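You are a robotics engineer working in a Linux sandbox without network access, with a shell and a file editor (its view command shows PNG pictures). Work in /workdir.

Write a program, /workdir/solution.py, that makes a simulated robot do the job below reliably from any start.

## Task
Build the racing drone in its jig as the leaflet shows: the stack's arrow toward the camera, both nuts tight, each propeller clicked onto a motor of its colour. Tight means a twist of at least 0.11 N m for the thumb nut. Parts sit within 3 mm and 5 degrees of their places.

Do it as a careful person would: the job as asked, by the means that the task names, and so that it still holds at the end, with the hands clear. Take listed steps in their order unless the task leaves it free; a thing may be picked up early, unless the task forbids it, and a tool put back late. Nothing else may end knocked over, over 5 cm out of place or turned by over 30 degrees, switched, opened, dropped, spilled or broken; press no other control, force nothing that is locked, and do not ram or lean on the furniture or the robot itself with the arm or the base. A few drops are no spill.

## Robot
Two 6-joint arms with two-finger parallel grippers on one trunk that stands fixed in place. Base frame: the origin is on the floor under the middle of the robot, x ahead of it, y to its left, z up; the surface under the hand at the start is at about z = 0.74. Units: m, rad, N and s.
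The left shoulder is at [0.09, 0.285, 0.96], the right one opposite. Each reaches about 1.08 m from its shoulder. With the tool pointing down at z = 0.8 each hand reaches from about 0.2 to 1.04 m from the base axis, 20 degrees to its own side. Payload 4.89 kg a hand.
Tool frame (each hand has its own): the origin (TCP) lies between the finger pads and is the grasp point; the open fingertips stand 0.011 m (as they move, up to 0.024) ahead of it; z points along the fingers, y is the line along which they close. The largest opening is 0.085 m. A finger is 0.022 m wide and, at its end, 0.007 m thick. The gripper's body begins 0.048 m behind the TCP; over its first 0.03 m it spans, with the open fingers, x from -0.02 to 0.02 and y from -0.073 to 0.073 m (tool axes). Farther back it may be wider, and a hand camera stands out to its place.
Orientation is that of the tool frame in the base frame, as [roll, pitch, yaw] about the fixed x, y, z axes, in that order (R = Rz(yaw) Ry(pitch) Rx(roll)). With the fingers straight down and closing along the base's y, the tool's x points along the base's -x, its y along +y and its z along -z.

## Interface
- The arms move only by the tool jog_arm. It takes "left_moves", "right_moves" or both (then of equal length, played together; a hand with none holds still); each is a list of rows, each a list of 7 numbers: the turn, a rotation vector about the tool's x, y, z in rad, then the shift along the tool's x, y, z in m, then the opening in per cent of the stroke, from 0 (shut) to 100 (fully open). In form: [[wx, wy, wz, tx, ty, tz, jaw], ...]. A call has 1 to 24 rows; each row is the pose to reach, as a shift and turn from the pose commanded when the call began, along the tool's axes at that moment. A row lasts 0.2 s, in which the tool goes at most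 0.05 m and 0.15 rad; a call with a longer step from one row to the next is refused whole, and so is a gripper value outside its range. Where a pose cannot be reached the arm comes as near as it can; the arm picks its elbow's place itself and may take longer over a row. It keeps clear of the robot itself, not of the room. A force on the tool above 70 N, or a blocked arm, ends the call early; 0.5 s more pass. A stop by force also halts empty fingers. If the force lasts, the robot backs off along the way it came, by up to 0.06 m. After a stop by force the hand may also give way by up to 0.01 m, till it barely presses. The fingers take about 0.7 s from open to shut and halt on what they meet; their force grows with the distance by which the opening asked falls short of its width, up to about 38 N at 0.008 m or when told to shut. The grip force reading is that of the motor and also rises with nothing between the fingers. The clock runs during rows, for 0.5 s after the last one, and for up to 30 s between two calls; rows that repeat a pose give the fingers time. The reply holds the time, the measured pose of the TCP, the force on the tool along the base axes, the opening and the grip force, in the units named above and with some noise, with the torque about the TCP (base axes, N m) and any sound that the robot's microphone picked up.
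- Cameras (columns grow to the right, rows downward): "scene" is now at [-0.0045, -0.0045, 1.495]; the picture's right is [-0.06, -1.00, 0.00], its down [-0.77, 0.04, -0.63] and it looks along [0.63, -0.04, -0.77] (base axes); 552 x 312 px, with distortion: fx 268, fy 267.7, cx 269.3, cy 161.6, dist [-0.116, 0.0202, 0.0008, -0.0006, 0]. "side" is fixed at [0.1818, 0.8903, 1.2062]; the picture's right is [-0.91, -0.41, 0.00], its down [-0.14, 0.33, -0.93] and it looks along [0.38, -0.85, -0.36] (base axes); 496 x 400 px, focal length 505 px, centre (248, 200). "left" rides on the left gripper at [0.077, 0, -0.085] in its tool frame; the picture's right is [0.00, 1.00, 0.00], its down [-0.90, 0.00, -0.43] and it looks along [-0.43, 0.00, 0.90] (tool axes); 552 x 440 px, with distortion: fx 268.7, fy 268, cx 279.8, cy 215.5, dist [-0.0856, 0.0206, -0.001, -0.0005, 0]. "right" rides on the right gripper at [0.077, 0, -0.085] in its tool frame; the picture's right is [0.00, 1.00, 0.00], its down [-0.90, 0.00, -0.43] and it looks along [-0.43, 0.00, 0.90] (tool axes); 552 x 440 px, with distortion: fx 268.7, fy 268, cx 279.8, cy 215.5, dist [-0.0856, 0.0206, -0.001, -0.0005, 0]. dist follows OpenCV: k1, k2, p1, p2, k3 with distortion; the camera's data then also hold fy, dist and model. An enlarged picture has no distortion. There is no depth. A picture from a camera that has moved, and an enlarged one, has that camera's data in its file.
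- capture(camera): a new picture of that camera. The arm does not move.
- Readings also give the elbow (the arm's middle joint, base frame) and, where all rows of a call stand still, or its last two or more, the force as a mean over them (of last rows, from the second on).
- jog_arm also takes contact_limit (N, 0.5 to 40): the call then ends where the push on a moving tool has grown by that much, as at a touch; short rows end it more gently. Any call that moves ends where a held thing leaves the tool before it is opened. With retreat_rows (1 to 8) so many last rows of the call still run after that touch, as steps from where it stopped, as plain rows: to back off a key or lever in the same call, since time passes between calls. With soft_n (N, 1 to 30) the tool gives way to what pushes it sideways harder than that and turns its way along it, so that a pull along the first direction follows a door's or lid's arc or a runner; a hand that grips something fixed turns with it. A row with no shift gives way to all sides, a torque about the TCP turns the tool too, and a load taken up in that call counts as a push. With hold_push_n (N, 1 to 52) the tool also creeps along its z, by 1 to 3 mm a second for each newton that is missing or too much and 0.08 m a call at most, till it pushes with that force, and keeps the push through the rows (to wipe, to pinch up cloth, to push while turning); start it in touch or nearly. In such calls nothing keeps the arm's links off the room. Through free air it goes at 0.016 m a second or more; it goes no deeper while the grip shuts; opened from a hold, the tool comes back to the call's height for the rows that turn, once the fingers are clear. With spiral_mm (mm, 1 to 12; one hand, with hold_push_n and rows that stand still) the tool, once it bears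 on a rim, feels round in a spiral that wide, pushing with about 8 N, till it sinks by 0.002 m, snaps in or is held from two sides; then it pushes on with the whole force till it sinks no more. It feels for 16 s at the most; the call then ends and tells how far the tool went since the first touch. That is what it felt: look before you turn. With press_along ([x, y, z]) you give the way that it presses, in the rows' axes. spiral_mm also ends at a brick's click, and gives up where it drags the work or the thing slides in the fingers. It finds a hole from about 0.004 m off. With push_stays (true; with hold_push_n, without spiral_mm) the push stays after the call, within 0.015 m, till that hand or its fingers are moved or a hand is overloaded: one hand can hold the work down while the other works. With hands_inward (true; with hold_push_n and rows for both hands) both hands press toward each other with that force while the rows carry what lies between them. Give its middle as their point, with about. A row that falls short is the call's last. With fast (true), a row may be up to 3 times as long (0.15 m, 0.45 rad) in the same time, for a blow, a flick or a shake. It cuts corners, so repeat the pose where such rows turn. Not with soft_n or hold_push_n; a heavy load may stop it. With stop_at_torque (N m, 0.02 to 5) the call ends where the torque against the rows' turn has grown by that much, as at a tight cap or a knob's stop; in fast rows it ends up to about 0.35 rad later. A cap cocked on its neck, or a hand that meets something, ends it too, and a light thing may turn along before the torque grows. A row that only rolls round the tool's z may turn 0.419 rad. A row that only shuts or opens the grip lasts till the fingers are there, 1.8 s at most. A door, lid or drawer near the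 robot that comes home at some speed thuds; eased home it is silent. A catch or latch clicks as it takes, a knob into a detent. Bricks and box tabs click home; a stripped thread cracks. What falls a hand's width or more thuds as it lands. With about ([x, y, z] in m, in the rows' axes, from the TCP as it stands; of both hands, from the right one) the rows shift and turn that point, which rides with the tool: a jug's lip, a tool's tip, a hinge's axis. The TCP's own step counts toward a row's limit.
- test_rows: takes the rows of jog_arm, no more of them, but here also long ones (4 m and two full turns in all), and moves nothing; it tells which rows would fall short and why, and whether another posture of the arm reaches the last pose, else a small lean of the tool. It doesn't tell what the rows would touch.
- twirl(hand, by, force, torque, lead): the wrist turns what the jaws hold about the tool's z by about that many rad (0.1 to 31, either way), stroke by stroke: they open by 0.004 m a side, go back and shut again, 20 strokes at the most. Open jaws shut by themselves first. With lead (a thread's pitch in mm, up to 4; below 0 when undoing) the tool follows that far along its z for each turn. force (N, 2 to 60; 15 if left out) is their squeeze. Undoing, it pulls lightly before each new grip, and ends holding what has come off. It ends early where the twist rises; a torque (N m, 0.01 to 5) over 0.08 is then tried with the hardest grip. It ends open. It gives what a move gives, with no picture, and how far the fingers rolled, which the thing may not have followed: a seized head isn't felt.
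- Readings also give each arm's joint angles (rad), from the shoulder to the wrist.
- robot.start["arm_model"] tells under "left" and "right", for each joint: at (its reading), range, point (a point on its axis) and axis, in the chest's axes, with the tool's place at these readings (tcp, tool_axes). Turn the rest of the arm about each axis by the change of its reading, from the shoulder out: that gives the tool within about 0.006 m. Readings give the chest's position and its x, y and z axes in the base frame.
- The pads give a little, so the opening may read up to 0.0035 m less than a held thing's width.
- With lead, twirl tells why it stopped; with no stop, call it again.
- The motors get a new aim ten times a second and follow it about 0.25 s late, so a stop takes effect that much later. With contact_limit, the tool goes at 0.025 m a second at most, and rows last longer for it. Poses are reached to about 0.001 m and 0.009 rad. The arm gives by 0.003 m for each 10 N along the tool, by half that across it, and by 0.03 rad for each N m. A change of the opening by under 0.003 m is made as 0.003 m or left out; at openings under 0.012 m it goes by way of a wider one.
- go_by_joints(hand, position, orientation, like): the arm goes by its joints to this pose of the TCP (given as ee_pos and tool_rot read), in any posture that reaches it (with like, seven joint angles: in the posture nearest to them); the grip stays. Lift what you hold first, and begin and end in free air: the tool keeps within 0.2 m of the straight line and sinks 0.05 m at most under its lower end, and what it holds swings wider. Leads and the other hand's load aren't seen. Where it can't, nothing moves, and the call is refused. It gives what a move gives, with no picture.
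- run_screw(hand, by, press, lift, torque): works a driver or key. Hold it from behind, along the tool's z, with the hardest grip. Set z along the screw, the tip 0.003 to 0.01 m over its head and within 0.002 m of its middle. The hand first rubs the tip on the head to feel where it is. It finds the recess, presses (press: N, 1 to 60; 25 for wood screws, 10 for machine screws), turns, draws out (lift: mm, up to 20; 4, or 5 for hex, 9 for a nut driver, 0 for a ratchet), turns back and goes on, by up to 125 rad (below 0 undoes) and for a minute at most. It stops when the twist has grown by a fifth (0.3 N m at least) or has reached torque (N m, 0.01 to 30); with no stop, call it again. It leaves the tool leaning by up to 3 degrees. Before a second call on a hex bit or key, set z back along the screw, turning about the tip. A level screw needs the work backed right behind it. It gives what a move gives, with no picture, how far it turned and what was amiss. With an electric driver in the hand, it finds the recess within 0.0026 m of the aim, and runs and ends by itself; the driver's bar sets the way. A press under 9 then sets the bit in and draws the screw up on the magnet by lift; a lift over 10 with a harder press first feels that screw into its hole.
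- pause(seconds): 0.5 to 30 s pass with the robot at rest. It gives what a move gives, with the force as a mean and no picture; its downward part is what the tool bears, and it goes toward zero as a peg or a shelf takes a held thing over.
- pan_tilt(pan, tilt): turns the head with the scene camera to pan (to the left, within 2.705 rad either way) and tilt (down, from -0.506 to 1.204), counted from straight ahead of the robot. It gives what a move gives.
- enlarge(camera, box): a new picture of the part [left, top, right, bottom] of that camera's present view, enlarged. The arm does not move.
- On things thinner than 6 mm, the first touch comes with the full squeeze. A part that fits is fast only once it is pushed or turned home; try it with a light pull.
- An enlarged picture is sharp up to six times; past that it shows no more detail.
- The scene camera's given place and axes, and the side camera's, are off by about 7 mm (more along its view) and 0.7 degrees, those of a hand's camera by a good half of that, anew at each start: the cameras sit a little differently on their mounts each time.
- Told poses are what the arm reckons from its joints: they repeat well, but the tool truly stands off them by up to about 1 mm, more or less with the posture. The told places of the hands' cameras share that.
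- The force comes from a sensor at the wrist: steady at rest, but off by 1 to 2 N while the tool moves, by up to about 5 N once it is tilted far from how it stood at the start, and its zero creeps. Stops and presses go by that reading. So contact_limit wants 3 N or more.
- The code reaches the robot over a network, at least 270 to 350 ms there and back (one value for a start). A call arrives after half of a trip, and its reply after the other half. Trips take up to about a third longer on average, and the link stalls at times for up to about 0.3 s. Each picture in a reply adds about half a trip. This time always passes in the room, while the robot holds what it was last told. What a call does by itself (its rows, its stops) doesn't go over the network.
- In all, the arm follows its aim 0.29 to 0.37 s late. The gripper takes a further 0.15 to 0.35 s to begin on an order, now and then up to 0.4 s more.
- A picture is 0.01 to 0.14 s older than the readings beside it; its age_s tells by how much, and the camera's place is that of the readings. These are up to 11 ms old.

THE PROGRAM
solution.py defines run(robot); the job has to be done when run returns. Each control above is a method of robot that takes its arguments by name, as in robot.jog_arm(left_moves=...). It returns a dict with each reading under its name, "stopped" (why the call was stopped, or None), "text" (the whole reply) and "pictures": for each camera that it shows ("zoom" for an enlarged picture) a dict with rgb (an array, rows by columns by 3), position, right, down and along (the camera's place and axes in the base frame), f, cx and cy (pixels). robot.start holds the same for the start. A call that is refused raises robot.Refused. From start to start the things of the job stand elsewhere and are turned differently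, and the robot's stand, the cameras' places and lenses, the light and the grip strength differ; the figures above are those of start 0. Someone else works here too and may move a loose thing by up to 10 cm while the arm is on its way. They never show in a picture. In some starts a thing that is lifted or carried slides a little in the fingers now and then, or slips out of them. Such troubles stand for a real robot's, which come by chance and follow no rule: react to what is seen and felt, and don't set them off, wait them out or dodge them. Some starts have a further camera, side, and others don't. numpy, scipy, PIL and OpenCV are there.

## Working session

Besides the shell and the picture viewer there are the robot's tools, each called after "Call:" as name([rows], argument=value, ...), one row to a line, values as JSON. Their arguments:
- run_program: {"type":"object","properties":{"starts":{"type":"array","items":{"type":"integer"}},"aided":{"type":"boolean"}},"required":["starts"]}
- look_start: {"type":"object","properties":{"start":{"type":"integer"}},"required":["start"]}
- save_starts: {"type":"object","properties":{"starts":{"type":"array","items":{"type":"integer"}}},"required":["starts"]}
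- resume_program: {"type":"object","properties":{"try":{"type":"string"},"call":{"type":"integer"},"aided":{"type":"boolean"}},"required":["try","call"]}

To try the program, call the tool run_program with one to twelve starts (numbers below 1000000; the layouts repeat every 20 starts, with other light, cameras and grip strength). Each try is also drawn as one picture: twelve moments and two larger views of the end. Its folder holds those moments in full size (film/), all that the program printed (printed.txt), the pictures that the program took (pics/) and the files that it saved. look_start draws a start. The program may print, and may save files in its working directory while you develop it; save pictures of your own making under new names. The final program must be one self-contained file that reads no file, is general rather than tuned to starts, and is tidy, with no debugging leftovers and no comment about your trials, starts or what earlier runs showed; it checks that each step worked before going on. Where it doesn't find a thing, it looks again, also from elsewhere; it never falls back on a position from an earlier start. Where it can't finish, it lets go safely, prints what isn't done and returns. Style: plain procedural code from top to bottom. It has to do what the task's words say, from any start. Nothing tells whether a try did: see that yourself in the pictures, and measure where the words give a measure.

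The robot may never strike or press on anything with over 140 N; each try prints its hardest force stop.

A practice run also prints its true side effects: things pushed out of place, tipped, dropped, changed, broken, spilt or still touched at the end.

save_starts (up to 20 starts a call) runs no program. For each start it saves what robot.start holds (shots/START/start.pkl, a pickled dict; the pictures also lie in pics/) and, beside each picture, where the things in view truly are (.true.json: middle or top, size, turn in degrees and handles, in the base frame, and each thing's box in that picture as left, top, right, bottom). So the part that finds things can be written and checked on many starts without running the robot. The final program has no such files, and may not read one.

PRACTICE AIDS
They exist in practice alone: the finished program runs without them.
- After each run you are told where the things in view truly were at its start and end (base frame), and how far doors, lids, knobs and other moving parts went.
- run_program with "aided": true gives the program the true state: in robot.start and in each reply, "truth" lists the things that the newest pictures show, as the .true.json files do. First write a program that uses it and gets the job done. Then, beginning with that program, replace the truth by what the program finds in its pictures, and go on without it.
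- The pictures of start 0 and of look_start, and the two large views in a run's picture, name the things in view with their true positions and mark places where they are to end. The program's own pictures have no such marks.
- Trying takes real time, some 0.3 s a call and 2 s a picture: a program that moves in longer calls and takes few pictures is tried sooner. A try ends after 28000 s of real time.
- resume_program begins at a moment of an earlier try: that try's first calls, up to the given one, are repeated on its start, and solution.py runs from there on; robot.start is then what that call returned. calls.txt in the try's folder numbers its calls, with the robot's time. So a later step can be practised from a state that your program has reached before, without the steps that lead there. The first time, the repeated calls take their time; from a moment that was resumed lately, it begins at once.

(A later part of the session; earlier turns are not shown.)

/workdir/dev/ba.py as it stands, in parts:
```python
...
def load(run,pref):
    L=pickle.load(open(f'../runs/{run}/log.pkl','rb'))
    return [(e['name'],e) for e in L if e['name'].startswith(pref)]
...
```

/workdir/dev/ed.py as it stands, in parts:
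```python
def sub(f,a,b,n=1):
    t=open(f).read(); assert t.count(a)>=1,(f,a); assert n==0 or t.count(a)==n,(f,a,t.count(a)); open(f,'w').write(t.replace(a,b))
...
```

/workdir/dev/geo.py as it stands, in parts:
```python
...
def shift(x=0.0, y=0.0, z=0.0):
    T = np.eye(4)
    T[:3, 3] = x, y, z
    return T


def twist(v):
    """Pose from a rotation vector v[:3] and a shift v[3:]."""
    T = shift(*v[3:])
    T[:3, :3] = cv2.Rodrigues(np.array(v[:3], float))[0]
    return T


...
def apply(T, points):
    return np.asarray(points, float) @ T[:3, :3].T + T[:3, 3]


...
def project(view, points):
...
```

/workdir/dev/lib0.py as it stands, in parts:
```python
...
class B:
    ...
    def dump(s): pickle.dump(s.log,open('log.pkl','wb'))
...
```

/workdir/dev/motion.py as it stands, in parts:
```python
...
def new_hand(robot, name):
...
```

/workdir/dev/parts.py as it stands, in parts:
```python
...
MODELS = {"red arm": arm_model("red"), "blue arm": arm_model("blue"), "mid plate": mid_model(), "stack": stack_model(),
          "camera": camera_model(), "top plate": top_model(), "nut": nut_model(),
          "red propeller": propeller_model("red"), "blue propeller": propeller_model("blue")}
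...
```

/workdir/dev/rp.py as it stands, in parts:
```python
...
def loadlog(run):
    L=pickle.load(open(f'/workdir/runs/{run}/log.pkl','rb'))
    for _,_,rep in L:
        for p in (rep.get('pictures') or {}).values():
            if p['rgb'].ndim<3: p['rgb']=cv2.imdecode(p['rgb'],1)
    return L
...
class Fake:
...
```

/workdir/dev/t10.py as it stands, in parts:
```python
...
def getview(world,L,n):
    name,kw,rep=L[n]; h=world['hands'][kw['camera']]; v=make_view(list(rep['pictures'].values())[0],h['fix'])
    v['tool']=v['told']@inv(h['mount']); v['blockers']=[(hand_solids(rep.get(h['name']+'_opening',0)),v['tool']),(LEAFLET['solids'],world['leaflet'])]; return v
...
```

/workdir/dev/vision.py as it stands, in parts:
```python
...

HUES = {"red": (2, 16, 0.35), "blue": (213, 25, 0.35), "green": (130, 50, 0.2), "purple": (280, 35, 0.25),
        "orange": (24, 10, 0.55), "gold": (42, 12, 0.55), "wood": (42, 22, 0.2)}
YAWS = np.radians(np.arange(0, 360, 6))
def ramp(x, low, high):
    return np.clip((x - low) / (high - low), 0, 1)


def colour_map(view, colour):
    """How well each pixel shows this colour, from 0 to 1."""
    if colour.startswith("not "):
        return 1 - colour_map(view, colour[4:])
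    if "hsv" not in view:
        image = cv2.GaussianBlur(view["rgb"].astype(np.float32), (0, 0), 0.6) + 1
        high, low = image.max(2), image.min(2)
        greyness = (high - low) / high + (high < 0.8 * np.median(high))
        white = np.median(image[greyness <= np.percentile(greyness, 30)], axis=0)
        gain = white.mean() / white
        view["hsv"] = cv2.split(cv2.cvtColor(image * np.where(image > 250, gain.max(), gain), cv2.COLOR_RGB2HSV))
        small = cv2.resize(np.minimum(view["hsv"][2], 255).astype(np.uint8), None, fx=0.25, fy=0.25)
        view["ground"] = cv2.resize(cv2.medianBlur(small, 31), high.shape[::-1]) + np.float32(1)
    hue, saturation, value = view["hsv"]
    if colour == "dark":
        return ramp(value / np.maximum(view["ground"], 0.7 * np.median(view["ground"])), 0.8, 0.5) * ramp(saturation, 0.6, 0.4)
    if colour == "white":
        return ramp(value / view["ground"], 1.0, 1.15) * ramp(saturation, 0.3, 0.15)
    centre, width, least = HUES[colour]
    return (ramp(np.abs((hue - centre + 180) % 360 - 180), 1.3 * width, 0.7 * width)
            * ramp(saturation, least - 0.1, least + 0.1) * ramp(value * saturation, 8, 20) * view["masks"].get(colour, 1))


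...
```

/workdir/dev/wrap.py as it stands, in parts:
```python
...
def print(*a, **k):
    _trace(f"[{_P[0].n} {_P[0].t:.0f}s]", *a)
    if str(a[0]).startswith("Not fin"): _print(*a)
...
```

```bash
cd /workdir/dev; cat t10.py; cat > t22.py <<'EOF'
from t10 import *
import glob
out=[]
for run in sorted(os.path.basename(os.path.dirname(r)) for r in glob.glob('/workdir/runs/03[23]_*/log.pkl'))[int(sys.argv[1])::2]:
    try: L=loadlog(run)
    except Exception as e: print(run,'bad',e); continue
    tr=open(f'/workdir/runs/{run}/trace.txt').read().split('\n')
    r=Fake(L); w={"hands": {name: new_hand(r, name) for name in ("left", "right")},'leaflet':shift(5,0,0)}
    fx=[np.array(l.split('[')[2].split(']')[0].split(),float)/1000 for l in tr if '] fix' in l]
    for n,f in zip(('right','left'),fx): w['hands'][n]['fix']=twist(f[:6])
    for l in tr:
        m=re.match(r'\[(\d+) .*track nut (\S+) (\S+) \[(.*)\]',l)
        if not m or float(m[3])<0.6: continue
        v=getview(w,L,int(m[1])); T=twist(np.array(m[4].split(),float))
        out.append((run,float(m[2]),float(m[3]),{k:v[k] for k in v if k not in('hsv','ground')},T))
        print(run,m[2],m[3],flush=True)
pickle.dump(out,open(f'/tmp/nutviews{sys.argv[1]}.pkl','wb'))
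EOF
(timeout 500 python3 t22.py 0 > /tmp/a0.txt 2>&1 &  timeout 500 python3 t22.py 1 > /tmp/a1.txt 2>&1; wait); cat /tmp/a0.txt /tmp/a1.txt
```

```text
# offline check of locate on the fallen camera
from rp import *
import build as B, time, re
np.set_printoptions(precision=4, suppress=True, linewidth=200)
import os; _f=f'/tmp/sol_{os.getpid()}.py'
B.build(['geo','parts','vision','motion','setup','seek','pick','job'],True,_f)
G={}; exec(open(_f).read().split('# ---- development wrapper')[0],G); os.remove(_f); globals().update({k:v for k,v in G.items() if not k.startswith('__')})
def mkworld(run,L):
    r=Fake(L); world={"hands": {name: new_hand(r, name) for name in ("left", "right")},'parts':[],'stands':[],'bumps':0}
    find_bench(world,r)
    fx=[np.array(l.split('[')[2].split(']')[0].split(),float)/1000 for l in open(f'/workdir/runs/{run}/trace.txt') if '] fix' in l]
    for n,f in zip(('right','left'),fx): world['hands'][n]['fix']=twist(f[:6]); world['jig']=flat(*f[6:8],0.752,f[8])
    return world
def getview(world,L,n):
    name,kw,rep=L[n]; h=world['hands'][kw['camera']]; v=make_view(list(rep['pictures'].values())[0],h['fix'])
    v['tool']=v['told']@inv(h['mount']); v['blockers']=[(hand_solids(rep.get(h['name']+'_opening',0)),v['tool']),(LEAFLET['solids'],world['leaflet'])]; return v
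if __name__=='__main__':
  for run,cases in (('012_start10',[((114,116),(0.545,0.295)),((134,136),(0.5625,0.283)),((139,141),(0.5625,0.283)),((204,206),(0.75,-0.19)),((152,),None)]),('012_start6',[((38,40),0),((43,45),0),((78,80),0),((94,96),0),((58,60),0)]),('012_start0',[((89,),None)])):
    L=loadlog(run); w=mkworld(run,L)
    for ns,tg in cases:
        vs=[getview(w,L,n) for n in ns]; p=new_part('camera',None); t=time.time()
        if tg is None:
            hs=hunches(w,p,vs,seen_area(w,vs[0],0.74),(0.003,0.018),0.5); print(run,ns,'hunches',[(T[:3,3].round(3).tolist(),round(float(max(colour_score(g,T,vs[0]) for g in guises(p))),2)) for T in hs[:5]]); continue
        if tg==0: tg=(vs[0]['tool']@shift(0.03,-0.03))[:2,3]
        fits=[]
        for h in hunches(w,p,vs,around(tg,0.09),np.arange(0,0.06,0.008))[:1]: fits+=fit_freely(w,p,h,vs,[(0,0)])
        print(run,ns,[(round(float(s),2),T[2,:3].round(1).tolist(),round(float(lowest_of(p,T)),3)) for s,T in fits],round(time.time()-t))
032_start80 0.93 0.96
032_start80 0.98 0.96
032_start82 0.96 0.92
032_start82 0.97 0.95
032_start84 0.99 0.98
032_start84 0.73 0.94
032_start86 0.99 0.98
032_start86 0.99 0.97
032_start88 0.99 0.98
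032_start88 1.0 0.99
032_start90 0.98 0.96
032_start90 0.97 0.95
033_start100 0.72 0.86
033_start100 0.98 0.95
033_start103 0.98 0.96
033_start103 0.98 0.96
033_start93 0.96 0.92
033_start93 1.0 1.0
033_start95 0.94 0.96
033_start95 0.76 0.91
033_start97 0.97 0.95
033_start97 0.96 0.92
033_start99 0.86 0.93
033_start99 0.98 0.97
032_start81 1.0 0.99
032_start81 0.85 0.91
032_start83 0.99 0.98
032_start83 0.99 0.98
032_start85 1.0 1.0
032_start85 0.78 0.91
032_start87 0.99 0.98
032_start87 0.98 0.97
032_start89 0.72 0.92
032_start89 0.99 0.98
032_start91 0.97 0.95
032_start91 0.99 0.98
033_start102 0.99 0.98
033_start102 0.98 0.97
033_start92 0.77 0.9
033_start92 0.89 0.9
033_start94 0.97 0.94
033_start94 1.0 1.0
033_start96 0.87 0.93
033_start96 0.93 0.87
033_start98 0.99 0.98
033_start98 0.6 0.89
```

```bash
cd /workdir/dev; cat > t23.py <<'EOF'
from t10 import *
V=pickle.load(open('/tmp/nutviews0.pkl','rb'))+pickle.load(open('/tmp/nutviews1.pkl','rb'))
tiles=[]
def glint(v):
    colour_map(v,'gold'); h,s,val=v['hsv']
    return ramp(np.abs(h-55),12,7)*ramp(s,0.15,0.28)*ramp(val/v['ground'],1.05,1.2)
for run,sc,sh,v,T in sorted(V,key=lambda a:a[1]):
    old=colour_map(v,'gold'); g=glint(v); new=np.maximum(old,g)
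    px=project(v,apply(T,MODELS['nut']['spots'][0][1]))[None].astype(np.float32); po=project(v,apply(T,MODELS['nut']['spots'][1][1]))[None].astype(np.float32)
    s=lambda a,p=px: cv2.remap(a,p,None,cv2.INTER_LINEAR)[0]
    print(run,sc,sh,'old %.2f %.2f new %.2f %.2f'%(s(old).mean(),1-s(old,po).mean(),s(new).mean(),1-s(new,po).mean()),'extra px',int(((new>0.5)&(old<0.5)).sum()),'v/g',np.median(s(v['hsv'][2]/v['ground'])).round(2),'h',np.median(s(v['hsv'][0])).round(),'s',np.median(s(v['hsv'][1])).round(2),'v',np.median(s(v['hsv'][2])).round())
    if len(tiles)<6:
        im=v['rgb'].copy(); m=np.zeros_like(im); m[...,0]=old*255; m[...,1]=g*255
        tiles.append(np.vstack([im,m])[::1,::1])
im=np.hstack(tiles[:4]); cv2.imwrite('/tmp/m2.png',cv2.resize(im,None,fx=0.8,fy=0.8)[...,::-1])
EOF
python3 t23.py
```

```text
033_start98 0.6 0.89 old 0.12 1.00 new 0.72 1.00 extra px 324 v/g 1.44 h 59.0 s 0.37 v 251.0
033_start100 0.72 0.86 old 0.34 1.00 new 0.95 1.00 extra px 316 v/g 1.39 h 53.0 s 0.49 v 235.0
032_start89 0.72 0.92 old 0.28 1.00 new 0.98 1.00 extra px 415 v/g 1.3 h 53.0 s 0.47 v 239.0
032_start84 0.73 0.94 old 0.29 1.00 new 0.88 1.00 extra px 378 v/g 1.72 h 53.0 s 0.45 v 264.0
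033_start95 0.76 0.91 old 0.37 1.00 new 0.73 1.00 extra px 188 v/g 1.62 h 40.0 s 0.47 v 286.0
033_start92 0.77 0.9 old 0.40 1.00 new 0.93 1.00 extra px 248 v/g 1.34 h 48.0 s 0.51 v 269.0
032_start85 0.78 0.91 old 0.42 1.00 new 0.99 1.00 extra px 329 v/g 1.43 h 55.0 s 0.51 v 265.0
032_start81 0.85 0.91 old 0.63 1.00 new 0.71 1.00 extra px 78 v/g 1.6 h 44.0 s 0.6 v 270.0
033_start99 0.86 0.93 old 0.61 1.00 new 0.96 1.00 extra px 164 v/g 1.29 h 46.0 s 0.58 v 263.0
033_start96 0.87 0.93 old 0.66 1.00 new 0.86 1.00 extra px 146 v/g 1.42 h 46.0 s 0.6 v 241.0
033_start92 0.89 0.9 old 0.76 1.00 new 0.95 1.00 extra px 95 v/g 1.31 h 44.0 s 0.63 v 269.0
032_start80 0.93 0.96 old 0.79 1.00 new 0.99 1.00 extra px 107 v/g 1.63 h 46.0 s 0.67 v 226.0
033_start96 0.93 0.87 old 1.00 1.00 new 1.00 1.00 extra px 35 v/g 0.88 h 40.0 s 0.82 v 109.0
033_start95 0.94 0.96 old 0.85 1.00 new 0.85 1.00 extra px 116 v/g 1.53 h 36.0 s 0.66 v 285.0
032_start82 0.96 0.92 old 1.00 1.00 new 1.00 1.00 extra px 0 v/g 1.19 h 43.0 s 0.75 v 202.0
033_start93 0.96 0.92 old 1.00 1.00 new 1.00 1.00 extra px 32 v/g 0.93 h 39.0 s 0.8 v 131.0
033_start97 0.96 0.92 old 1.00 1.00 new 1.00 1.00 extra px 1 v/g 1.02 h 40.0 s 0.83 v 85.0
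032_start82 0.97 0.95 old 1.00 1.00 new 1.00 1.00 extra px 19 v/g 1.11 h 40.0 s 0.81 v 119.0
032_start90 0.97 0.95 old 1.00 1.00 new 1.00 1.00 extra px 1 v/g 1.52 h 41.0 s 0.77 v 173.0
033_start97 0.97 0.95 old 0.97 1.00 new 0.97 1.00 extra px 16 v/g 1.65 h 43.0 s 0.71 v 240.0
032_start91 0.97 0.95 old 1.00 1.00 new 1.00 1.00 extra px 0 v/g 1.55 h 42.0 s 0.75 v 189.0
033_start94 0.97 0.94 old 0.99 1.00 new 0.99 1.00 extra px 61 v/g 1.37 h 42.0 s 0.69 v 245.0
032_start80 0.98 0.96 old 1.00 1.00 new 1.00 1.00 extra px 0 v/g 1.46 h 42.0 s 0.78 v 164.0
032_start90 0.98 0.96 old 1.00 1.00 new 1.00 1.00 extra px 0 v/g 1.35 h 41.0 s 0.78 v 154.0
033_start100 0.98 0.95 old 1.00 1.00 new 1.00 1.00 extra px 0 v/g 1.33 h 42.0 s 0.78 v 173.0
033_start103 0.98 0.96 old 1.00 1.00 new 1.00 1.00 extra px 0 v/g 1.65 h 42.0 s 0.76 v 196.0
033_start103 0.98 0.96 old 1.00 1.00 new 1.00 1.00 extra px 2 v/g 1.29 h 40.0 s 0.79 v 134.0
033_start99 0.98 0.97 old 1.00 1.00 new 1.00 1.00 extra px 0 v/g 1.01 h 40.0 s 0.81 v 112.0
032_start87 0.98 0.97 old 1.00 1.00 new 1.00 1.00 extra px 181 v/g 1.28 h 40.0 s 0.78 v 176.0
033_start102 0.98 0.97 old 1.00 1.00 new 1.00 1.00 extra px 13 v/g 1.15 h 40.0 s 0.78 v 133.0
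032_start84 0.99 0.98 old 1.00 1.00 new 1.00 1.00 extra px 0 v/g 1.18 h 41.0 s 0.78 v 146.0
032_start86 0.99 0.98 old 1.00 1.00 new 1.00 1.00 extra px 9 v/g 1.38 h 41.0 s 0.79 v 149.0
032_start86 0.99 0.97 old 1.00 1.00 new 1.00 1.00 extra px 0 v/g 1.15 h 42.0 s 0.77 v 207.0
032_start88 0.99 0.98 old 1.00 1.00 new 1.00 1.00 extra px 12 v/g 1.35 h 41.0 s 0.77 v 170.0
032_start83 0.99 0.98 old 1.00 1.00 new 1.00 1.00 extra px 0 v/g 1.41 h 41.0 s 0.79 v 142.0
032_start83 0.99 0.98 old 1.00 1.00 new 1.00 1.00 extra px 0 v/g 1.25 h 40.0 s 0.8 v 135.0
032_start87 0.99 0.98 old 1.00 1.00 new 1.00 1.00 extra px 2078 v/g 1.42 h 41.0 s 0.78 v 226.0
032_start89 0.99 0.98 old 1.00 1.00 new 1.00 1.00 extra px 0 v/g 1.17 h 42.0 s 0.75 v 234.0
032_start91 0.99 0.98 old 1.00 1.00 new 1.00 1.00 extra px 153 v/g 1.1 h 42.0 s 0.77 v 161.0
033_start102 0.99 0.98 old 1.00 1.00 new 1.00 1.00 extra px 0 v/g 1.25 h 44.0 s 0.73 v 216.0
033_start98 0.99 0.98 old 1.00 1.00 new 1.00 1.00 extra px 31 v/g 1.25 h 43.0 s 0.74 v 220.0
032_start88 1.0 0.99 old 1.00 1.00 new 1.00 1.00 extra px 0 v/g 1.22 h 40.0 s 0.78 v 159.0
033_start93 1.0 1.0 old 0.99 1.00 new 0.99 1.00 extra px 46 v/g 1.87 h 43.0 s 0.66 v 235.0
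032_start81 1.0 0.99 old 1.00 1.00 new 1.00 1.00 extra px 0 v/g 1.16 h 40.0 s 0.79 v 124.0
032_start85 1.0 1.0 old 1.00 1.00 new 1.00 1.00 extra px 0 v/g 1.3 h 41.0 s 0.79 v 141.0
033_start94 1.0 1.0 old 1.00 1.00 new 1.00 1.00 extra px 0 v/g 1.62 h 42.0 s 0.76 v 200.0
```

View /tmp/m2.png

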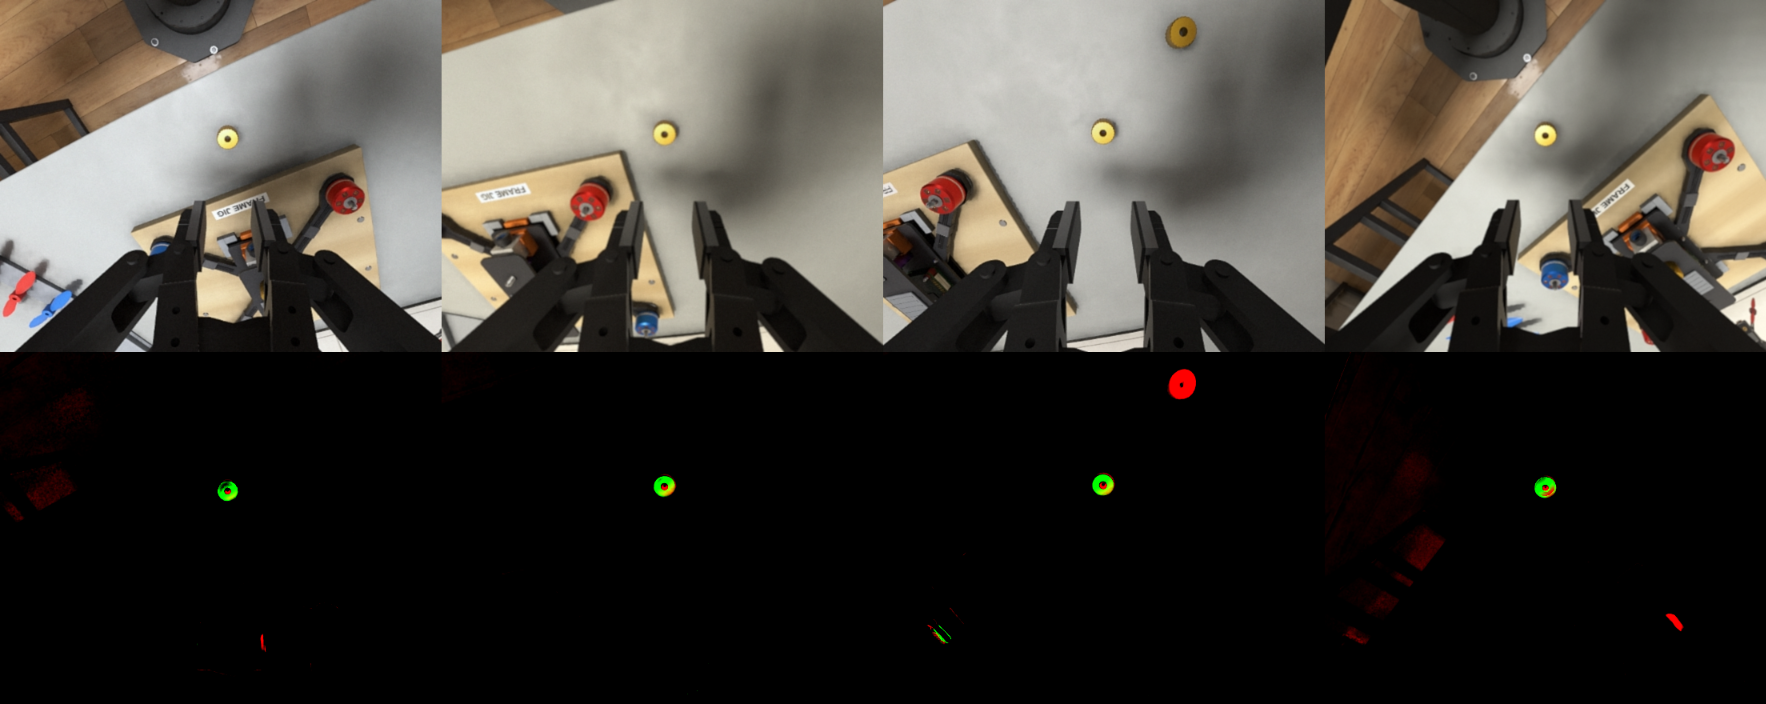

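```bash
cd /workdir/dev; cat > t24.py <<'EOF'
from t10 import *
import glob
def glint(v):
    colour_map(v,'gold'); h,s,val=v['hsv']
    return ramp(np.abs(h-55),12,7)*ramp(s,0.15,0.28)*ramp(val/v['ground'],1.05,1.2)
res=[]
for run in sorted(os.path.basename(os.path.dirname(r)) for r in glob.glob('/workdir/runs/03[23]_*/log.pkl'))[int(sys.argv[1])::2]:
    L=loadlog(run); best=(0,None,None)
    n=0; tot=[]
    for i,(name,kw,rep) in enumerate(L):
        if name=='capture' and rep.get('pictures'):
            p=list(rep['pictures'].values())[0]; v={'rgb':p['rgb'],'masks':{}}
            g=glint(v); e=int(((g>0.5)&(colour_map(v,'gold')<0.5)).sum()); tot.append(e)
            if e>best[0]: best=(e,p['rgb'],g)
    print(run,len(tot),np.percentile(tot,[50,90,100]),flush=True); res.append((best[0],run,best[1],best[2]))
pickle.dump(res,open(f'/tmp/fp{sys.argv[1]}.pkl','wb'))
EOF
(timeout 550 python3 t24.py 0 > /tmp/a0.txt 2>&1 &  timeout 550 python3 t24.py 1 > /tmp/a1.txt 2>&1; wait); cat /tmp/a0.txt /tmp/a1.txt
python3 - <<'EOF'
import pickle,numpy as np,cv2
R=sorted(pickle.load(open('/tmp/fp0.pkl','rb'))+pickle.load(open('/tmp/fp1.pkl','rb')),key=lambda a:-a[0])[:5]
t=[]
for e,run,rgb,g in R:
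    m=np.zeros_like(rgb); m[...,1]=g*255
    t.append(np.vstack([cv2.putText(rgb.copy(),run,(5,20),0,0.7,(255,0,0),2),m]))
cv2.imwrite('/tmp/m3.png',cv2.resize(np.hstack(t),None,fx=0.65,fy=0.65)[...,::-1])
EOF
```

```text
032_start80 25 [  0.   13.2 128. ]
032_start82 40 [  0.   42.5 158. ]
032_start84 32 [  0.  23. 378.]
032_start86 25 [  0.  18. 107.]
032_start88 27 [ 0.   7.8 79. ]
032_start90 30 [  0.   2. 173.]
033_start100 27 [  0.   28.6 316. ]
033_start103 31 [ 0. 19. 91.]
033_start93 31 [   0.   46. 1773.]
033_start95 30 [   8.5 1674.8 2112. ]
033_start97 25 [  0.   11.2 149. ]
033_start99 30 [  0.   34.4 342. ]
032_start81 33 [  0.   36.8 235. ]
032_start83 25 [   0.  146. 1230.]
032_start85 27 [  0.  39. 329.]
032_start87 37 [   1.   835.8 2078. ]
032_start89 27 [  0.  235.2 589. ]
032_start91 30 [  0.    9.8 153. ]
033_start102 31 [  0.  13. 163.]
033_start92 38 [  0.  138.1 563. ]
033_start94 30 [ 0.  44.2 61. ]
033_start96 29 [  0.  237.2 833. ]
033_start98 30 [  0.  123.1 521. ]
```

View /tmp/m3.png

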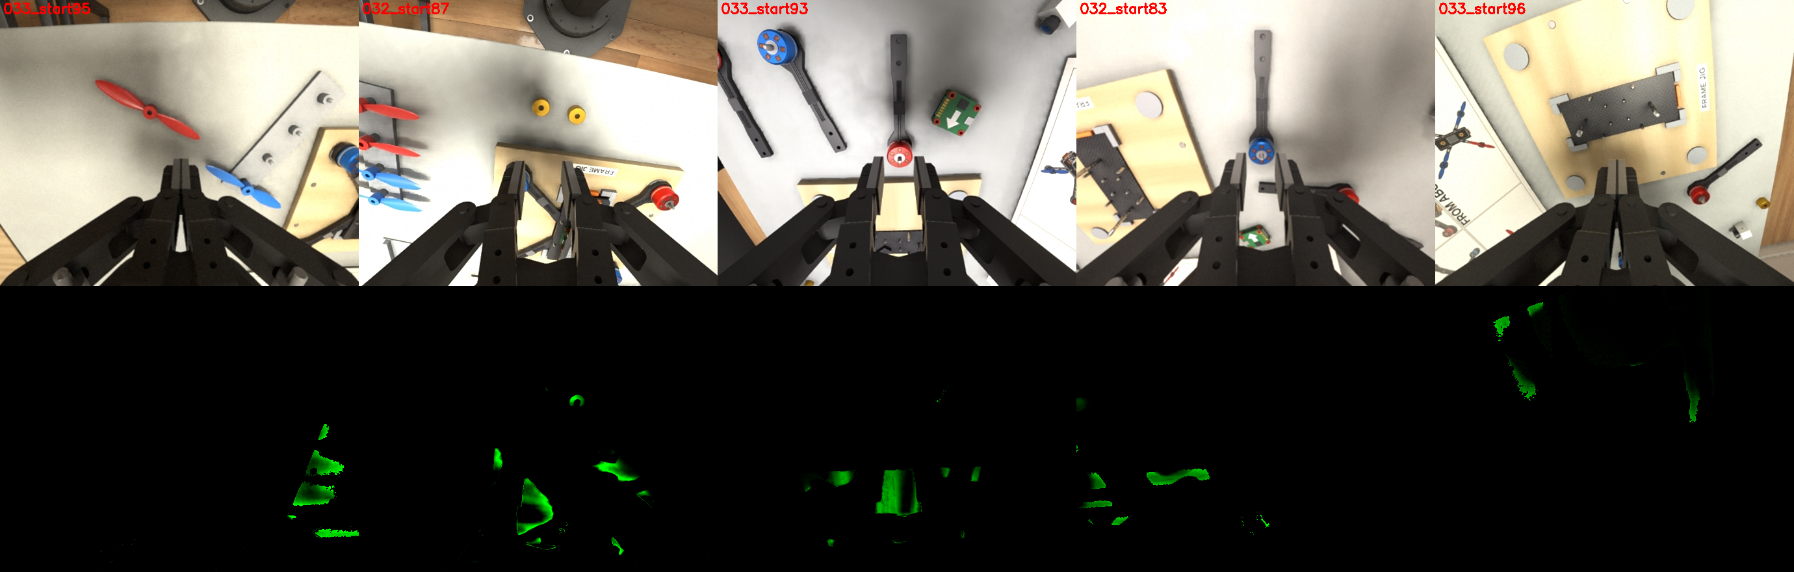

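```bash
cd /workdir/dev; cat > t25.py <<'EOF'
from t10 import *
V=sorted(pickle.load(open('/tmp/nutviews0.pkl','rb'))+pickle.load(open('/tmp/nutviews1.pkl','rb')),key=lambda a:a[1])[:9]
R=sorted(pickle.load(open('/tmp/fp0.pkl','rb'))+pickle.load(open('/tmp/fp1.pkl','rb')),key=lambda a:-a[0])[:10]
for band in ((55,10,0.3),(55,10,0.35),(55,10,0.38),(56,9,0.35)):
    HUES['g2']=band; a=[]
    for run,sc,sh,v,T in V:
        new=np.maximum(colour_map(v,'gold'),colour_map(v,'g2'))
        px=project(v,apply(T,MODELS['nut']['spots'][0][1]))[None].astype(np.float32)
        c=cv2.remap(new,px,None,cv2.INTER_LINEAR).mean(); a.append(round(float(np.sqrt(sh*np.sqrt((c+.05)/1.05))),2))
    b=[]
    for e,run,rgb,g in R:
        v={'rgb':rgb,'masks':{}}; b.append(int(((colour_map(v,'g2')>0.5)&(colour_map(v,'gold')<0.5)).sum()))
    print(band,a,b)
print([r[0] for r in R])
EOF
python3 t25.py
```

```text
(55, 10, 0.3) [0.84, 0.9, 0.93, 0.9, 0.83, 0.93, 0.92, 0.89, 0.96] [3, 306, 122, 60, 0, 487, 8, 709, 320, 476]
(55, 10, 0.35) [0.82, 0.87, 0.91, 0.86, 0.8, 0.91, 0.9, 0.89, 0.96] [0, 9, 106, 50, 0, 299, 6, 507, 253, 458]
(55, 10, 0.38) [0.8, 0.85, 0.89, 0.84, 0.78, 0.89, 0.88, 0.88, 0.95] [0, 7, 103, 37, 0, 187, 1, 390, 216, 416]
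(56, 9, 0.35) [0.82, 0.87, 0.9, 0.83, 0.8, 0.9, 0.89, 0.86, 0.94] [0, 7, 89, 44, 0, 278, 4, 481, 217, 455]
[2112, 2078, 1773, 1230, 833, 589, 563, 521, 378, 342]
```

```bash
cd /workdir/dev; grep -n "HUES" geo.py parts.py vision.py motion.py setup.py seek.py pick.py job.py; python3 - <<'EOF'
from ed import *
sub('vision.py','''HUES = {"red": (2, 16, 0.35), "blue": (213, 25, 0.35), "green": (130, 50, 0.2), "purple": (280, 35, 0.25),
        "orange": (24, 10, 0.55), "gold": (42, 12, 0.55), "wood": (42, 22, 0.2)}''','''# Bands of hue, each as its centre, half width and least saturation. Glare turns gold pale and yellow.
HUES = {"red": [(2, 16, 0.35)], "blue": [(213, 25, 0.35)], "green": [(130, 50, 0.2)], "purple": [(280, 35, 0.25)],
        "orange": [(24, 10, 0.55)], "gold": [(42, 12, 0.55), (55, 10, 0.35)], "wood": [(42, 22, 0.2)]}''')
sub('vision.py','''    centre, width, least = HUES[colour]
    return (ramp(np.abs((hue - centre + 180) % 360 - 180), 1.3 * width, 0.7 * width)
            * ramp(saturation, least - 0.1, least + 0.1) * ramp(value * saturation, 8, 20) * view["masks"].get(colour, 1))''','''    bands = [ramp(np.abs((hue - centre + 180) % 360 - 180), 1.3 * width, 0.7 * width)
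             * ramp(saturation, least - 0.1, least + 0.1) for centre, width, least in HUES[colour]]
    return np.max(bands, axis=0) * ramp(value * saturation, 8, 20) * view["masks"].get(colour, 1)''')
EOF
cat ed.py; cat parts.py
```

```text
vision.py:4:HUES = {"red": (2, 16, 0.35), "blue": (213, 25, 0.35), "green": (130, 50, 0.2), "purple": (280, 35, 0.25),
vision.py:31:    centre, width, least = HUES[colour]
def sub(f,a,b,n=1):
    t=open(f).read(); assert t.count(a)>=1,(f,a); assert n==0 or t.count(a)==n,(f,a,t.count(a)); open(f,'w').write(t.replace(a,b))
def between(f,a,b,new):
    t=open(f).read(); i=t.index(a); j=t.index(b,i) if b else len(t); open(f,'w').write(t[:i]+new+t[j:])
from geo import *
# ---------------------------------------------------------------- the things (z = 0 is the underside)

CORNERS = [(1, 1), (-1, 1), (-1, -1), (1, -1)]
DIAGONAL = np.sqrt(0.5)


def jig_model():
    """Here z = 0 is the board's top, and the drone's nose points along -x."""
    m = new_model()
    add_prism(m, rectangle(-119.1, 119.1, -119.1, 119.1), -12, 0, 6, foot=False)
    add_mark(m, rectangle(-111.6, -100.4, -28, 28), 0.1, 3)
    for sx, sy in CORNERS:
        add_cylinder(m, sx * 90.5, sy * 90.5, 14, 0, 3)
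        add_mark(m, ring(sx * 40, sy * 108, 4.1, 12), 0.2, 9)
        bracket = np.array([(52, 36.9), (52, 29.45), (69.4, 29.45), (69.4, 17.15), (76.9, 17.15), (76.9, 36.9)])
        add_prism(m, (bracket * (sx, sy) - (3, 0))[::sx * sy], 0, 5.8, 2, solid=False)
        for xs, ys in (((52, 76.9), (29.45, 36.9)), ((69.4, 76.9), (17.15, 36.9))):
            add_solid(m, rectangle(*sorted(np.multiply(xs, sx) - 3), *sorted(np.multiply(ys, sy))), 0, 5.8)
    add_spots(m, "wood", [(x, y) for x in (-100, -50, 0, 50, 100) for y in (-105, -55, 55, 105) if abs(x * y) < 9000], 0)
    add_spots(m, "not wood", [(x, y) for x in (-50, -25, 0, 25, 45) for y in (-15, 15)], 3)
    add_spots(m, "not wood", [p for s in (-135, 135) for t in (-90, -30, 30, 90) for p in ((s, t), (t, s))], 0)
    return finish(m)


def bottom_model():
    m = new_model()
    add_prism(m, rectangle(-72, 66, -29, 29, 5), 0, 2.9, 2)
    add_solid(m, rectangle(-77, -72, -13, 13), 0, 6)
    for x in (-40, 40):
        add_pin(m, x, 0, 2.4, 5, 49, 1.6, 1.5)
    for sx, sy in CORNERS:
        for radius, height in ((16, 8.7), (35, 15)):
            add_pin(m, sx * DIAGONAL * radius, sy * DIAGONAL * radius, 2, 2.9, height, 0.86, 2)
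    return finish(m)


def arm_model(colour):
    """x runs from the drone's middle out to the motor."""
    m = new_model()
    half = [(10.5, 6.5), (11.5, 7.5), (44, 7.5), (56, 6), (106, 6), (119, 14), (134, 14), (144, 5)]
    add_prism(m, np.array([(x, -y) for x, y in half] + half[::-1]), 0, 6, solid=False)
    add_solid(m, rectangle(10.5, 120, -6, 6), 0, 6)
    add_solid(m, rectangle(10.5, 48, -7.5, 7.5), 0, 6)
    add_solid(m, ring(128, 0, 14, 8), 0, 9)
    add_prism(m, rectangle(72.2, 86.2, -6.1, 6.1), 0, 7, foot=False)
    for x in (16, 35):
        add_mark(m, ring(x, 0, 2.4, 16), 6, 9)
    add_cylinder(m, 128, 0, 14, 8.9, 22.45, 40)
    add_mark(m, ring(128, 0, 12.5, 40), 23.9, 9)
    for k in range(6):
        add_mark(m, rectangle(6.85, 11.3, -2.15, 2.15) @ turn(z=k * np.pi / 3)[:2, :2] + (128, 0), 24, 2.2)
    add_cylinder(m, 128, 0, 5.6, 23.9, 25, 20, foot=False)
    add_pin(m, 128, 0, 2.5, 25, 33, 1.35, 2)
    add_spots(m, colour, ring(128, 0, 11, 8), 21)
    add_spots(m, "dark", [(x, 0) for x in range(16, 100, 11)], 6)
    add_spots(m, "not dark", [(x, y) for x in (20, 45, 70) for y in (-16, 16)] + [(0, 0)], 6)
    return finish(m)


def arm_underside():
    """The colours of an arm that lies on its motor."""
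    m = new_model()
    add_spots(m, "dark", ring(128, 0, 8, 8), 0)
    add_spots(m, "dark", [(x, 0) for x in range(16, 111, 10)], 0)
    for side in (-1, 1):
        add_spots(m, "not dark", [(x, side * y) for x, y in ((80, 13), (100, 13), (120, 22), (138, 21), (151, 6))], 0)
    return m["spots"]


def mid_model():
    m = new_model()
    add_prism(m, rectangle(-72, 65.95, -28.95, 28.95, 4.8), 0, 2.8, 2)
    for x in (-40, 40):
        add_cylinder(m, x, 0, 5.5, 2.8, 28.9, 24)
        add_mark(m, ring(x, 0, 2.9, 16), 28.9, 9)
    for sx, sy in CORNERS:
        add_mark(m, ring(sx * DIAGONAL * 35, sy * DIAGONAL * 35, 3, 12), 2.8, 9)
        add_pin(m, sx * 15.25, sy * 15.25, 1.5, 2.8, 18.9, 0.64, 2)
    add_mark(m, rectangle(-69.15, -50.1, -11.45, 11.45), 2.8)
    for a, b, z in (((-68.5, -14.05), (-50, -14.05), 13.8), ((-68.5, 14.05), (-50, 14.05), 13.8),
                    ((-47.4, -14), (-47.4, 14), 13.8), ((-71.5, -14), (-71.5, 14), 7.5)):
        add_line(m, (*a, z), (*b, z), UP, UP, 1.5)
    for *wall, z in ((-69, -50, -14, -11.8, 12), (-69, -50, 11.8, 14, 12), (-49.7, -47.5, -14, 14, 12),
                     (-71.5, -69.5, -14, 14, 7)):
        add_solid(m, rectangle(*wall), 2.8, z)
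    add_spots(m, "purple", [*ring(-40, 0, 4, 4), *ring(40, 0, 4, 4)], 27)
    add_spots(m, "orange", [(x, y) for x in (-67, -59, -51) for y in (-13, 13)] + [(-49, 0)], 11)
    add_spots(m, "dark", [(x, y) for x in (-35, 0, 30, 58) for y in (-22, 22)], 3)
    return finish(m)


def add_arrow(m):
    half = [(-6.95, 8.12), (-6.95, 3.04), (4.05, 3.04)]
    add_mark(m, np.array([(-17.12, 0)] + [(x, -y) for x, y in half] + half[::-1]), 10.1)
    return m


def stack_model(upright=True):
    """The arrow points along -x. The underside is plain."""
    m = new_model()
    board = rectangle(-19.5, 19.5, -19.5, 19.5, 2.9)
    add_prism(m, board, *((8.5, 10.1) if upright else (9.8, 11.4)))
    add_prism(m, board, 0.2, 1.6, foot=False)
    add_solid(m, rectangle(-16, 16, -16, 16), 0, 9)
    for sx, sy in CORNERS:
        add_cylinder(m, sx * 15.25, sy * 15.25, 3.45, 10.1, 11.6, 16, foot=False)
        add_mark(m, ring(sx * 15.25, sy * 15.25, 1.9, 12), 11.6, 9)
    add_spots(m, "green", [(x, y) for x in (-15, 0, 7, 15) for y in (-9, 9)], 10)
    if upright:
        add_prism(add_arrow(m), rectangle(7.2, 17, -5, 5), 10.1, 11.25, foot=False)
        add_spots(m, "white", [(-12, 0), (-9, -2), (-9, 2), (-4, 0), (1, 0)], 10)
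    else:
        add_spots(m, "not green", [p for s in (-25, 25) for t in (-14, 14) for p in ((s, t), (t, s))], 10)
    return finish(m)


def camera_model():
    """The lens points along -x."""
    m = new_model()
    add_prism(m, rectangle(-9, 9, -11, 11), 0, 22, foot=False)
    add_solid(m, rectangle(-18, -9, -5, 5), 9, 19)
    for sx, sy in CORNERS:
        add_line(m, [sx * 9, sy * 11, 0], [sx * 9, sy * 11, 22], (sx, 0, 0), (0, sy, 0), 1.5)
    for x, facing in ((-12.1, 1), (-18, -1)):
        for a, b, out in sides_of(ring(0, 14, 7, 24)):
            add_line(m, [x, *a], [x, *b], (facing, 0, 0), (0, out[0], out[1]), 9)
    for side in (-1, 1):
        for a, b, _ in sides_of(ring(0, 14, 1.4, 8)):
            add_line(m, [a[0], 11.5 * side, a[1]], [b[0], 11.5 * side, b[1]], (0, side, 0), (0, side, 0), 9)
    add_spots(m, "white", [(x, y) for x in (-6, 0, 6) for y in (-8, 0, 8)], 22)
    add_spots(m, "dark", [(-15.5, y) for y in (-4, 0, 4)], 18)
    add_spots(m, "not white", [(x, y) for x in (-13, 14) for y in (-8, 8)] + [(0, -16), (0, 16)], 22)
    return finish(m)


def camera_spots(up):
    """The colours that the camera shows from above while this axis of it points up."""
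    a, b = [axis for axis in np.eye(3) if abs(axis @ up) < 0.5]
    half, middle, lens = np.array([9, 11, 11]), np.array([0, 0, 11]), np.array([-15.5, 0, 14])
    face = [middle + half * (up + 0.7 * (i * a + j * b)) for i in (-1, 0, 1) for j in (-1, 0, 1)]
    spots = [("white", [p for p in face if up[0] > -0.5 or np.linalg.norm((p - lens)[1:]) > 8]),
             ("not white", [middle + half * up + (half + 5) * side * axis for axis in (a, b) for side in (-1, 1)]),
             ("dark", [lens - 5.5 * b, lens + 5.5 * b])]
    return [(colour, np.array(points) * MM) for colour, points in spots[:2 if up[0] > 0.5 else 3]]


def add_pad(m):
    add_prism(m, rectangle(-18.9, 18.9, -15.9, 15.9), 2.4, 4.4, 2, foot=False)
    return m


def top_model(upright=True):
    m = add_pad(new_model()) if upright else new_model()
    add_prism(m, rectangle(-66, 66, -21.9, 21.9, 6.6), 0, 2.4, 2)
    for x in (-40, 40):
        add_mark(m, ring(x, 0, 3, 16), 2.4, 9)
    add_spots(m, "dark", [(x, y) for x in (-60, -45, -28, 28, 45, 60) for y in (-16, 16)], 2)
    add_spots(m, "not dark", [(x, y) for x in (-58, -20, 20, 58) for y in (-29, 29)] + [(-74, 0), (74, 0)], 2)
    return finish(m)


def nut_model():
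    m = new_model()
    add_cylinder(m, 0, 0, 8.85, 0, 11.4, 32)
    add_mark(m, ring(0, 0, 8.45, 32), 12, 9)
    add_mark(m, ring(0, 0, 2.85, 32), 12, 9)
    add_solid(m, ring(0, 0, 8.35, 10), 11, 12)
    add_spots(m, "gold", ring(0, 0, 6, 8), 10)
    add_spots(m, "not gold", ring(0, 0, 17, 8), 6)
    return finish(m)


def propeller_model(colour):
    """The blades lie along x; red and blue ones are twisted opposite ways."""
    m = new_model()
    add_cylinder(m, 0, 0, 7.3, 0, 10, 40, foot=False)
    add_mark(m, ring(0, 0, 2.8, 20), 10, 9)
    stations = [(9, 2.9, 0.7), (14, 3.9, 1.6), (20, 5.1, 1.9), (28, 6.7, 2.2), (36, 7.1, 2.4), (44, 6.6, 1.9),
                (52, 5.3, 1.4), (58, 4, 1), (62, 2, 0.5)]
    pitch = 1 if colour == "red" else -1
    for side, rim in CORNERS:
        points = [(side * r, side * rim * pitch * chord, 5.3 + rim * rise) for r, chord, rise in stations]
            add_line(m, a, b, UP, UP, 4)
    add_solid(m, np.array([(-63, 0), (-40, -4), (40, -4), (63, 0), (40, 4), (-40, 4)]), 4.5, 6)
    add_spots(m, colour, [(side * r, 0) for side in (-1, 1) for r in (6, 18, 30, 42, 54)], 5)
    add_spots(m, "not " + colour, [(x, y) for x in (-35, 0, 35) for y in (-15, 15)] + [(-71, 0), (71, 0)], 5)
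    return finish(m)


def leaflet_model():
    """A board that leans back along x from the middle of its foot. The room behind it is out of bounds."""
    m = new_model()
    up, face = np.array([0.454, 0, 0.891]), np.array([-0.891, 0, 0.454])
    for height in (0, 95, 182, 297):
        add_line(m, height * up - (0, 210, 0), height * up + (0, 210, 0), face, face, 8 if height in (0, 297) else 30)
    for y in (-210, 210):
        add_line(m, (0, y, 0), 297 * up + (0, y, 0), face, face, 6)
    add_solid(m, rectangle(0, 193, -210, 210), 0, 266)
    m["solids"][0] = np.vstack([m["solids"][0], [*face, 0]])
    m["solids"].append(np.array([[-1, 0, 0, -0.22]]))
    return finish(m)


JIG, BOTTOM, LEAFLET = jig_model(), bottom_model(), leaflet_model()
MODELS = {"red arm": arm_model("red"), "blue arm": arm_model("blue"), "mid plate": mid_model(), "stack": stack_model(),
          "camera": camera_model(), "top plate": top_model(), "nut": nut_model(),
          "red propeller": propeller_model("red"), "blue propeller": propeller_model("blue")}
BLADE_WIDTH = 13.5
UNDERSIDES = {"stack": [stack_model(False)], "top plate": [top_model(False)]}
DISGUISING_LIES = {"camera": [shift(-0.011, 0, 0.009) @ turn(y=np.pi / 2)],
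                   "arm": [shift(0.128, 0, 0.032) @ turn(y=-0.2) @ turn(x=np.pi) @ shift(x=-0.128)]}
UPPER_MARKS = {"stack": finish(add_arrow(new_model())), "top plate": finish(add_pad(new_model()))}


def grips(spots, yaws, tip, width, cost=0.0, leans=(0,)):
    """Grips from above: at these places along x and yaws and leans of the hand, with the fingertips at this height."""
    return [(x, yaw, lean, tip, width, cost + 0.3 * k + abs(lean) / 12)
            for k, x in enumerate(spots) for yaw in yaws for lean in leans]


def pinches(place, yaws, width, depth):
    """Level closing lines through this place, round which the hand may lean; the fingertips pass it by depth."""
    return [(place, (0, 0, yaw), width, depth) for yaw in yaws]


# How each sort of part is handled, in mm and degrees of its own frame.
#   core: the middle of its most telling piece       lies: the turns about x and y at which it can lie fallen over
#   grips: for setting it on its seat                pinches: for standing it up or moving it within reach
#   copies: how many yaws of it fit its seat         holes: what has to line up
#   entry: how far over its seat it meets its pins   rest: how far over its seat it stops until it is fastened
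#   sight: where in the tool's frame its seat shows past it          crown: where a fingertip can press it
#   passing: for turning it over: the giver's fingertip height and width, and how far beside and past them the taker grips
HANDLING = {
    "arm": dict(core=(128, 0, 16), lies=((90, 0), (-90, 0), (140, 0), (-140, 0), (180, 0)),
                grips=grips((85, 91, 96), (0,), 1, 12) + grips((85, 91, 96), (180,), 1, 12, 1.5),
                pinches=pinches((128, 0, 19), (0, 45, 90, 135), 28, 5) + pinches((95, 0, 3), (0,), 12, 2)
                + pinches((66, 0, 3), (0,), 12, 2) + pinches((30, 0, 3), (0,), 15, 2)
                + [((x, 0, 3), (roll, 0, 0), width, depth) for x in (95, 60)
                   for roll, width, depth in ((90, 6, 2), (40, 13, 5), (-40, 13, 5))],
                copies=1, holes=((16, 0), (35, 0)), entry=12.1, rest=0, sight=(55, 28), crown=(60, 0, 6)),
    "mid plate": dict(core=(0, 0, 2), lies=(),
                      grips=grips((0, -5, 5), (0, 180), -3.5, 58) + grips((40,), (0,), 9, 11, 1.5)
                      + grips((40,), (90, 270), 9, 11, 2) + grips((40,), (180,), 9, 11, 3)
                      + grips((20, -20, 36, -36, 52), (0, 180), -3.5, 58, 7),
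                      pinches=pinches((40, 0, 21), (0, 45, 90, 135), 11, 6) + pinches((-40, 0, 23), (0,), 11, 5),
                      copies=1, holes=((-40, 0), (40, 0)), entry=40.1, rest=0, sight=(60, 58), crown=(0, 0, 2.8)),
    "stack": dict(core=(0, 0, 8), lies=(), grips=grips((0, -4, 4), (0, 180), 1.5, 39), pinches=pinches((0, 0, 6), (0, 90), 39, 4),
                  copies=1, holes=((-15, -15), (15, 15)), entry=16.1, rest=0, sight=(55, 10), crown=(0, 0, 11),
                  passing=(6, 39, 0, 0)),
    "camera": dict(core=(0, 0, 11), lies=((90, 0), (-90, 0), (0, 90), (0, -90), (180, 0)), grips=grips((-3,), (0, 180), 13, 22),
                   pinches=pinches((0, 0, 11), (0,), 22, 2) + pinches((-4.5, 0, 12), (90,), 27, 2),
                   copies=1, holes=((-9, -11), (9, 11)), entry=11, rest=0, sight=(50, 10), crown=(-4, 0, 22)),
    "top plate": dict(core=(0, 0, 2), lies=(),
                      grips=grips((0, -10, 10), (0, 180), -3, 44) + grips((0,), (0, 180), -1, 32, 5)
                      + [way for side in (1, -1) for yaw, cost in ((90 - 90 * side, 2), (90 + 90 * side, 4))
                         for way in grips(side * np.array([24, 38, 52]), (yaw,), -3, 44, cost)],
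                      pinches=[], copies=2, holes=((-40, 0), (40, 0)), entry=11.2, rest=0, sight=(60, 50), crown=(0, 0, 4.4),
                      passing=(-3, 44, 32, 9)),
    "nut": dict(core=(0, 0, 6), lies=((90, 0),), grips=grips((0,), range(0, 360, 30), 5, 17.6),
                pinches=pinches((0, 0, 6), (0, 45, 90, 135), 17.6, 1),
                copies=12, holes=((0, 0),), entry=8.8, rest=6.5, sight=(35, 10), crown=(0, 0, 12), passing=(6.6, 17.6, 0, 0)),
    "propeller": dict(core=(0, 0, 5), lies=((50, 0), (-50, 0), (90, 0)),
                      grips=grips((0,), (0, 180), 1.5, 15) + grips((0,), (0, 180), 4, 15, leans=(15, -15, 28, -28)),
                      pinches=[((0, 0, 5), (roll, 0, 0), width, 4)
                               for roll, width in ((0, 15), (30, 17.5), (-30, 17.5), (60, 16), (-60, 16), (90, 10))]
                      + [((x, 0, 5), (roll, 0, 0), BLADE_WIDTH, 4.5) for x in (36, -36, 48, -48) for roll in (0, 25, -25)],
                      copies=2, holes=((0, 0),), entry=8, rest=2.5, sight=(35, 28), crown=(0, 0, 10), passing=(5.6, 15, 0, 0)),
}


def new_part(kind, T):
    """T is None while the part's place is not known at all; it is sure once seen, and fresh if just seen from near."""
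    sort = kind.removeprefix("red ").removeprefix("blue ")
    return {"kind": kind, "sort": sort, "model": MODELS[kind], **HANDLING[sort], "T": T, "sure": T is not None,
            "fresh": False, "misses": [], "upside down": False, "fastened": False, "placed": False}


def core_of(part, T):
    return apply(T, np.multiply(part["core"], MM))


def holes_of(part, T):
    return apply(T, [(x * MM, y * MM, 0) for x, y in part["holes"]])


def outline(part, T):
    return apply(T, part["model"]["edges"][::3, :3])


def lowest_of(part, T):
    return np.vstack([outline(part, T), holes_of(part, T)])[:, 2].min()


def alike(part, T):
    """The poses in which the part looks and fits the same as at T."""
    return turned(T, np.arange(part["copies"]) * 2 * np.pi / part["copies"])


def gap_on_pins(part, seat):
    """How high the part stands over its seat; infinite if it is not on its pins."""
    for T in alike(part, seat):
        off = holes_of(part, part["T"]) - holes_of(part, T)
        if np.linalg.norm(off[:, :2], axis=1).max() < (6 if part["sort"] == "nut" else 2.5) * MM:
            return off[:, 2].max() if off[:, 2].max() < part["entry"] * MM else np.inf
    return np.inf


def lies_of(part):
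    return [turn(*np.radians(lie)) for lie in ((0, 0), *part["lies"])]


def spots_at(part, T):
    """The colours that tell the part at this pose. Of most fallen parts, only the main one does."""
    if part["sort"] == "camera":
        return camera_spots(max((lie[2, :3] for lie in lies_of(part)), key=lambda up: up @ T[2, :3]))
    if part["sort"] == "arm" and tilt_of(T) > 2.2:
        return arm_underside()
    return part["model"]["spots"][:1 if tilt_of(T) > 0.6 else None]


def guises(part):
    """Level sets of colour spots to search for."""
    fallen = [{"spots": [(colour, apply(T, points)) for colour, points in spots_at(part, T)]}
              for T in DISGUISING_LIES.get(part["sort"], [])]
    return [part["model"]] + UNDERSIDES.get(part["sort"], []) + fallen
```

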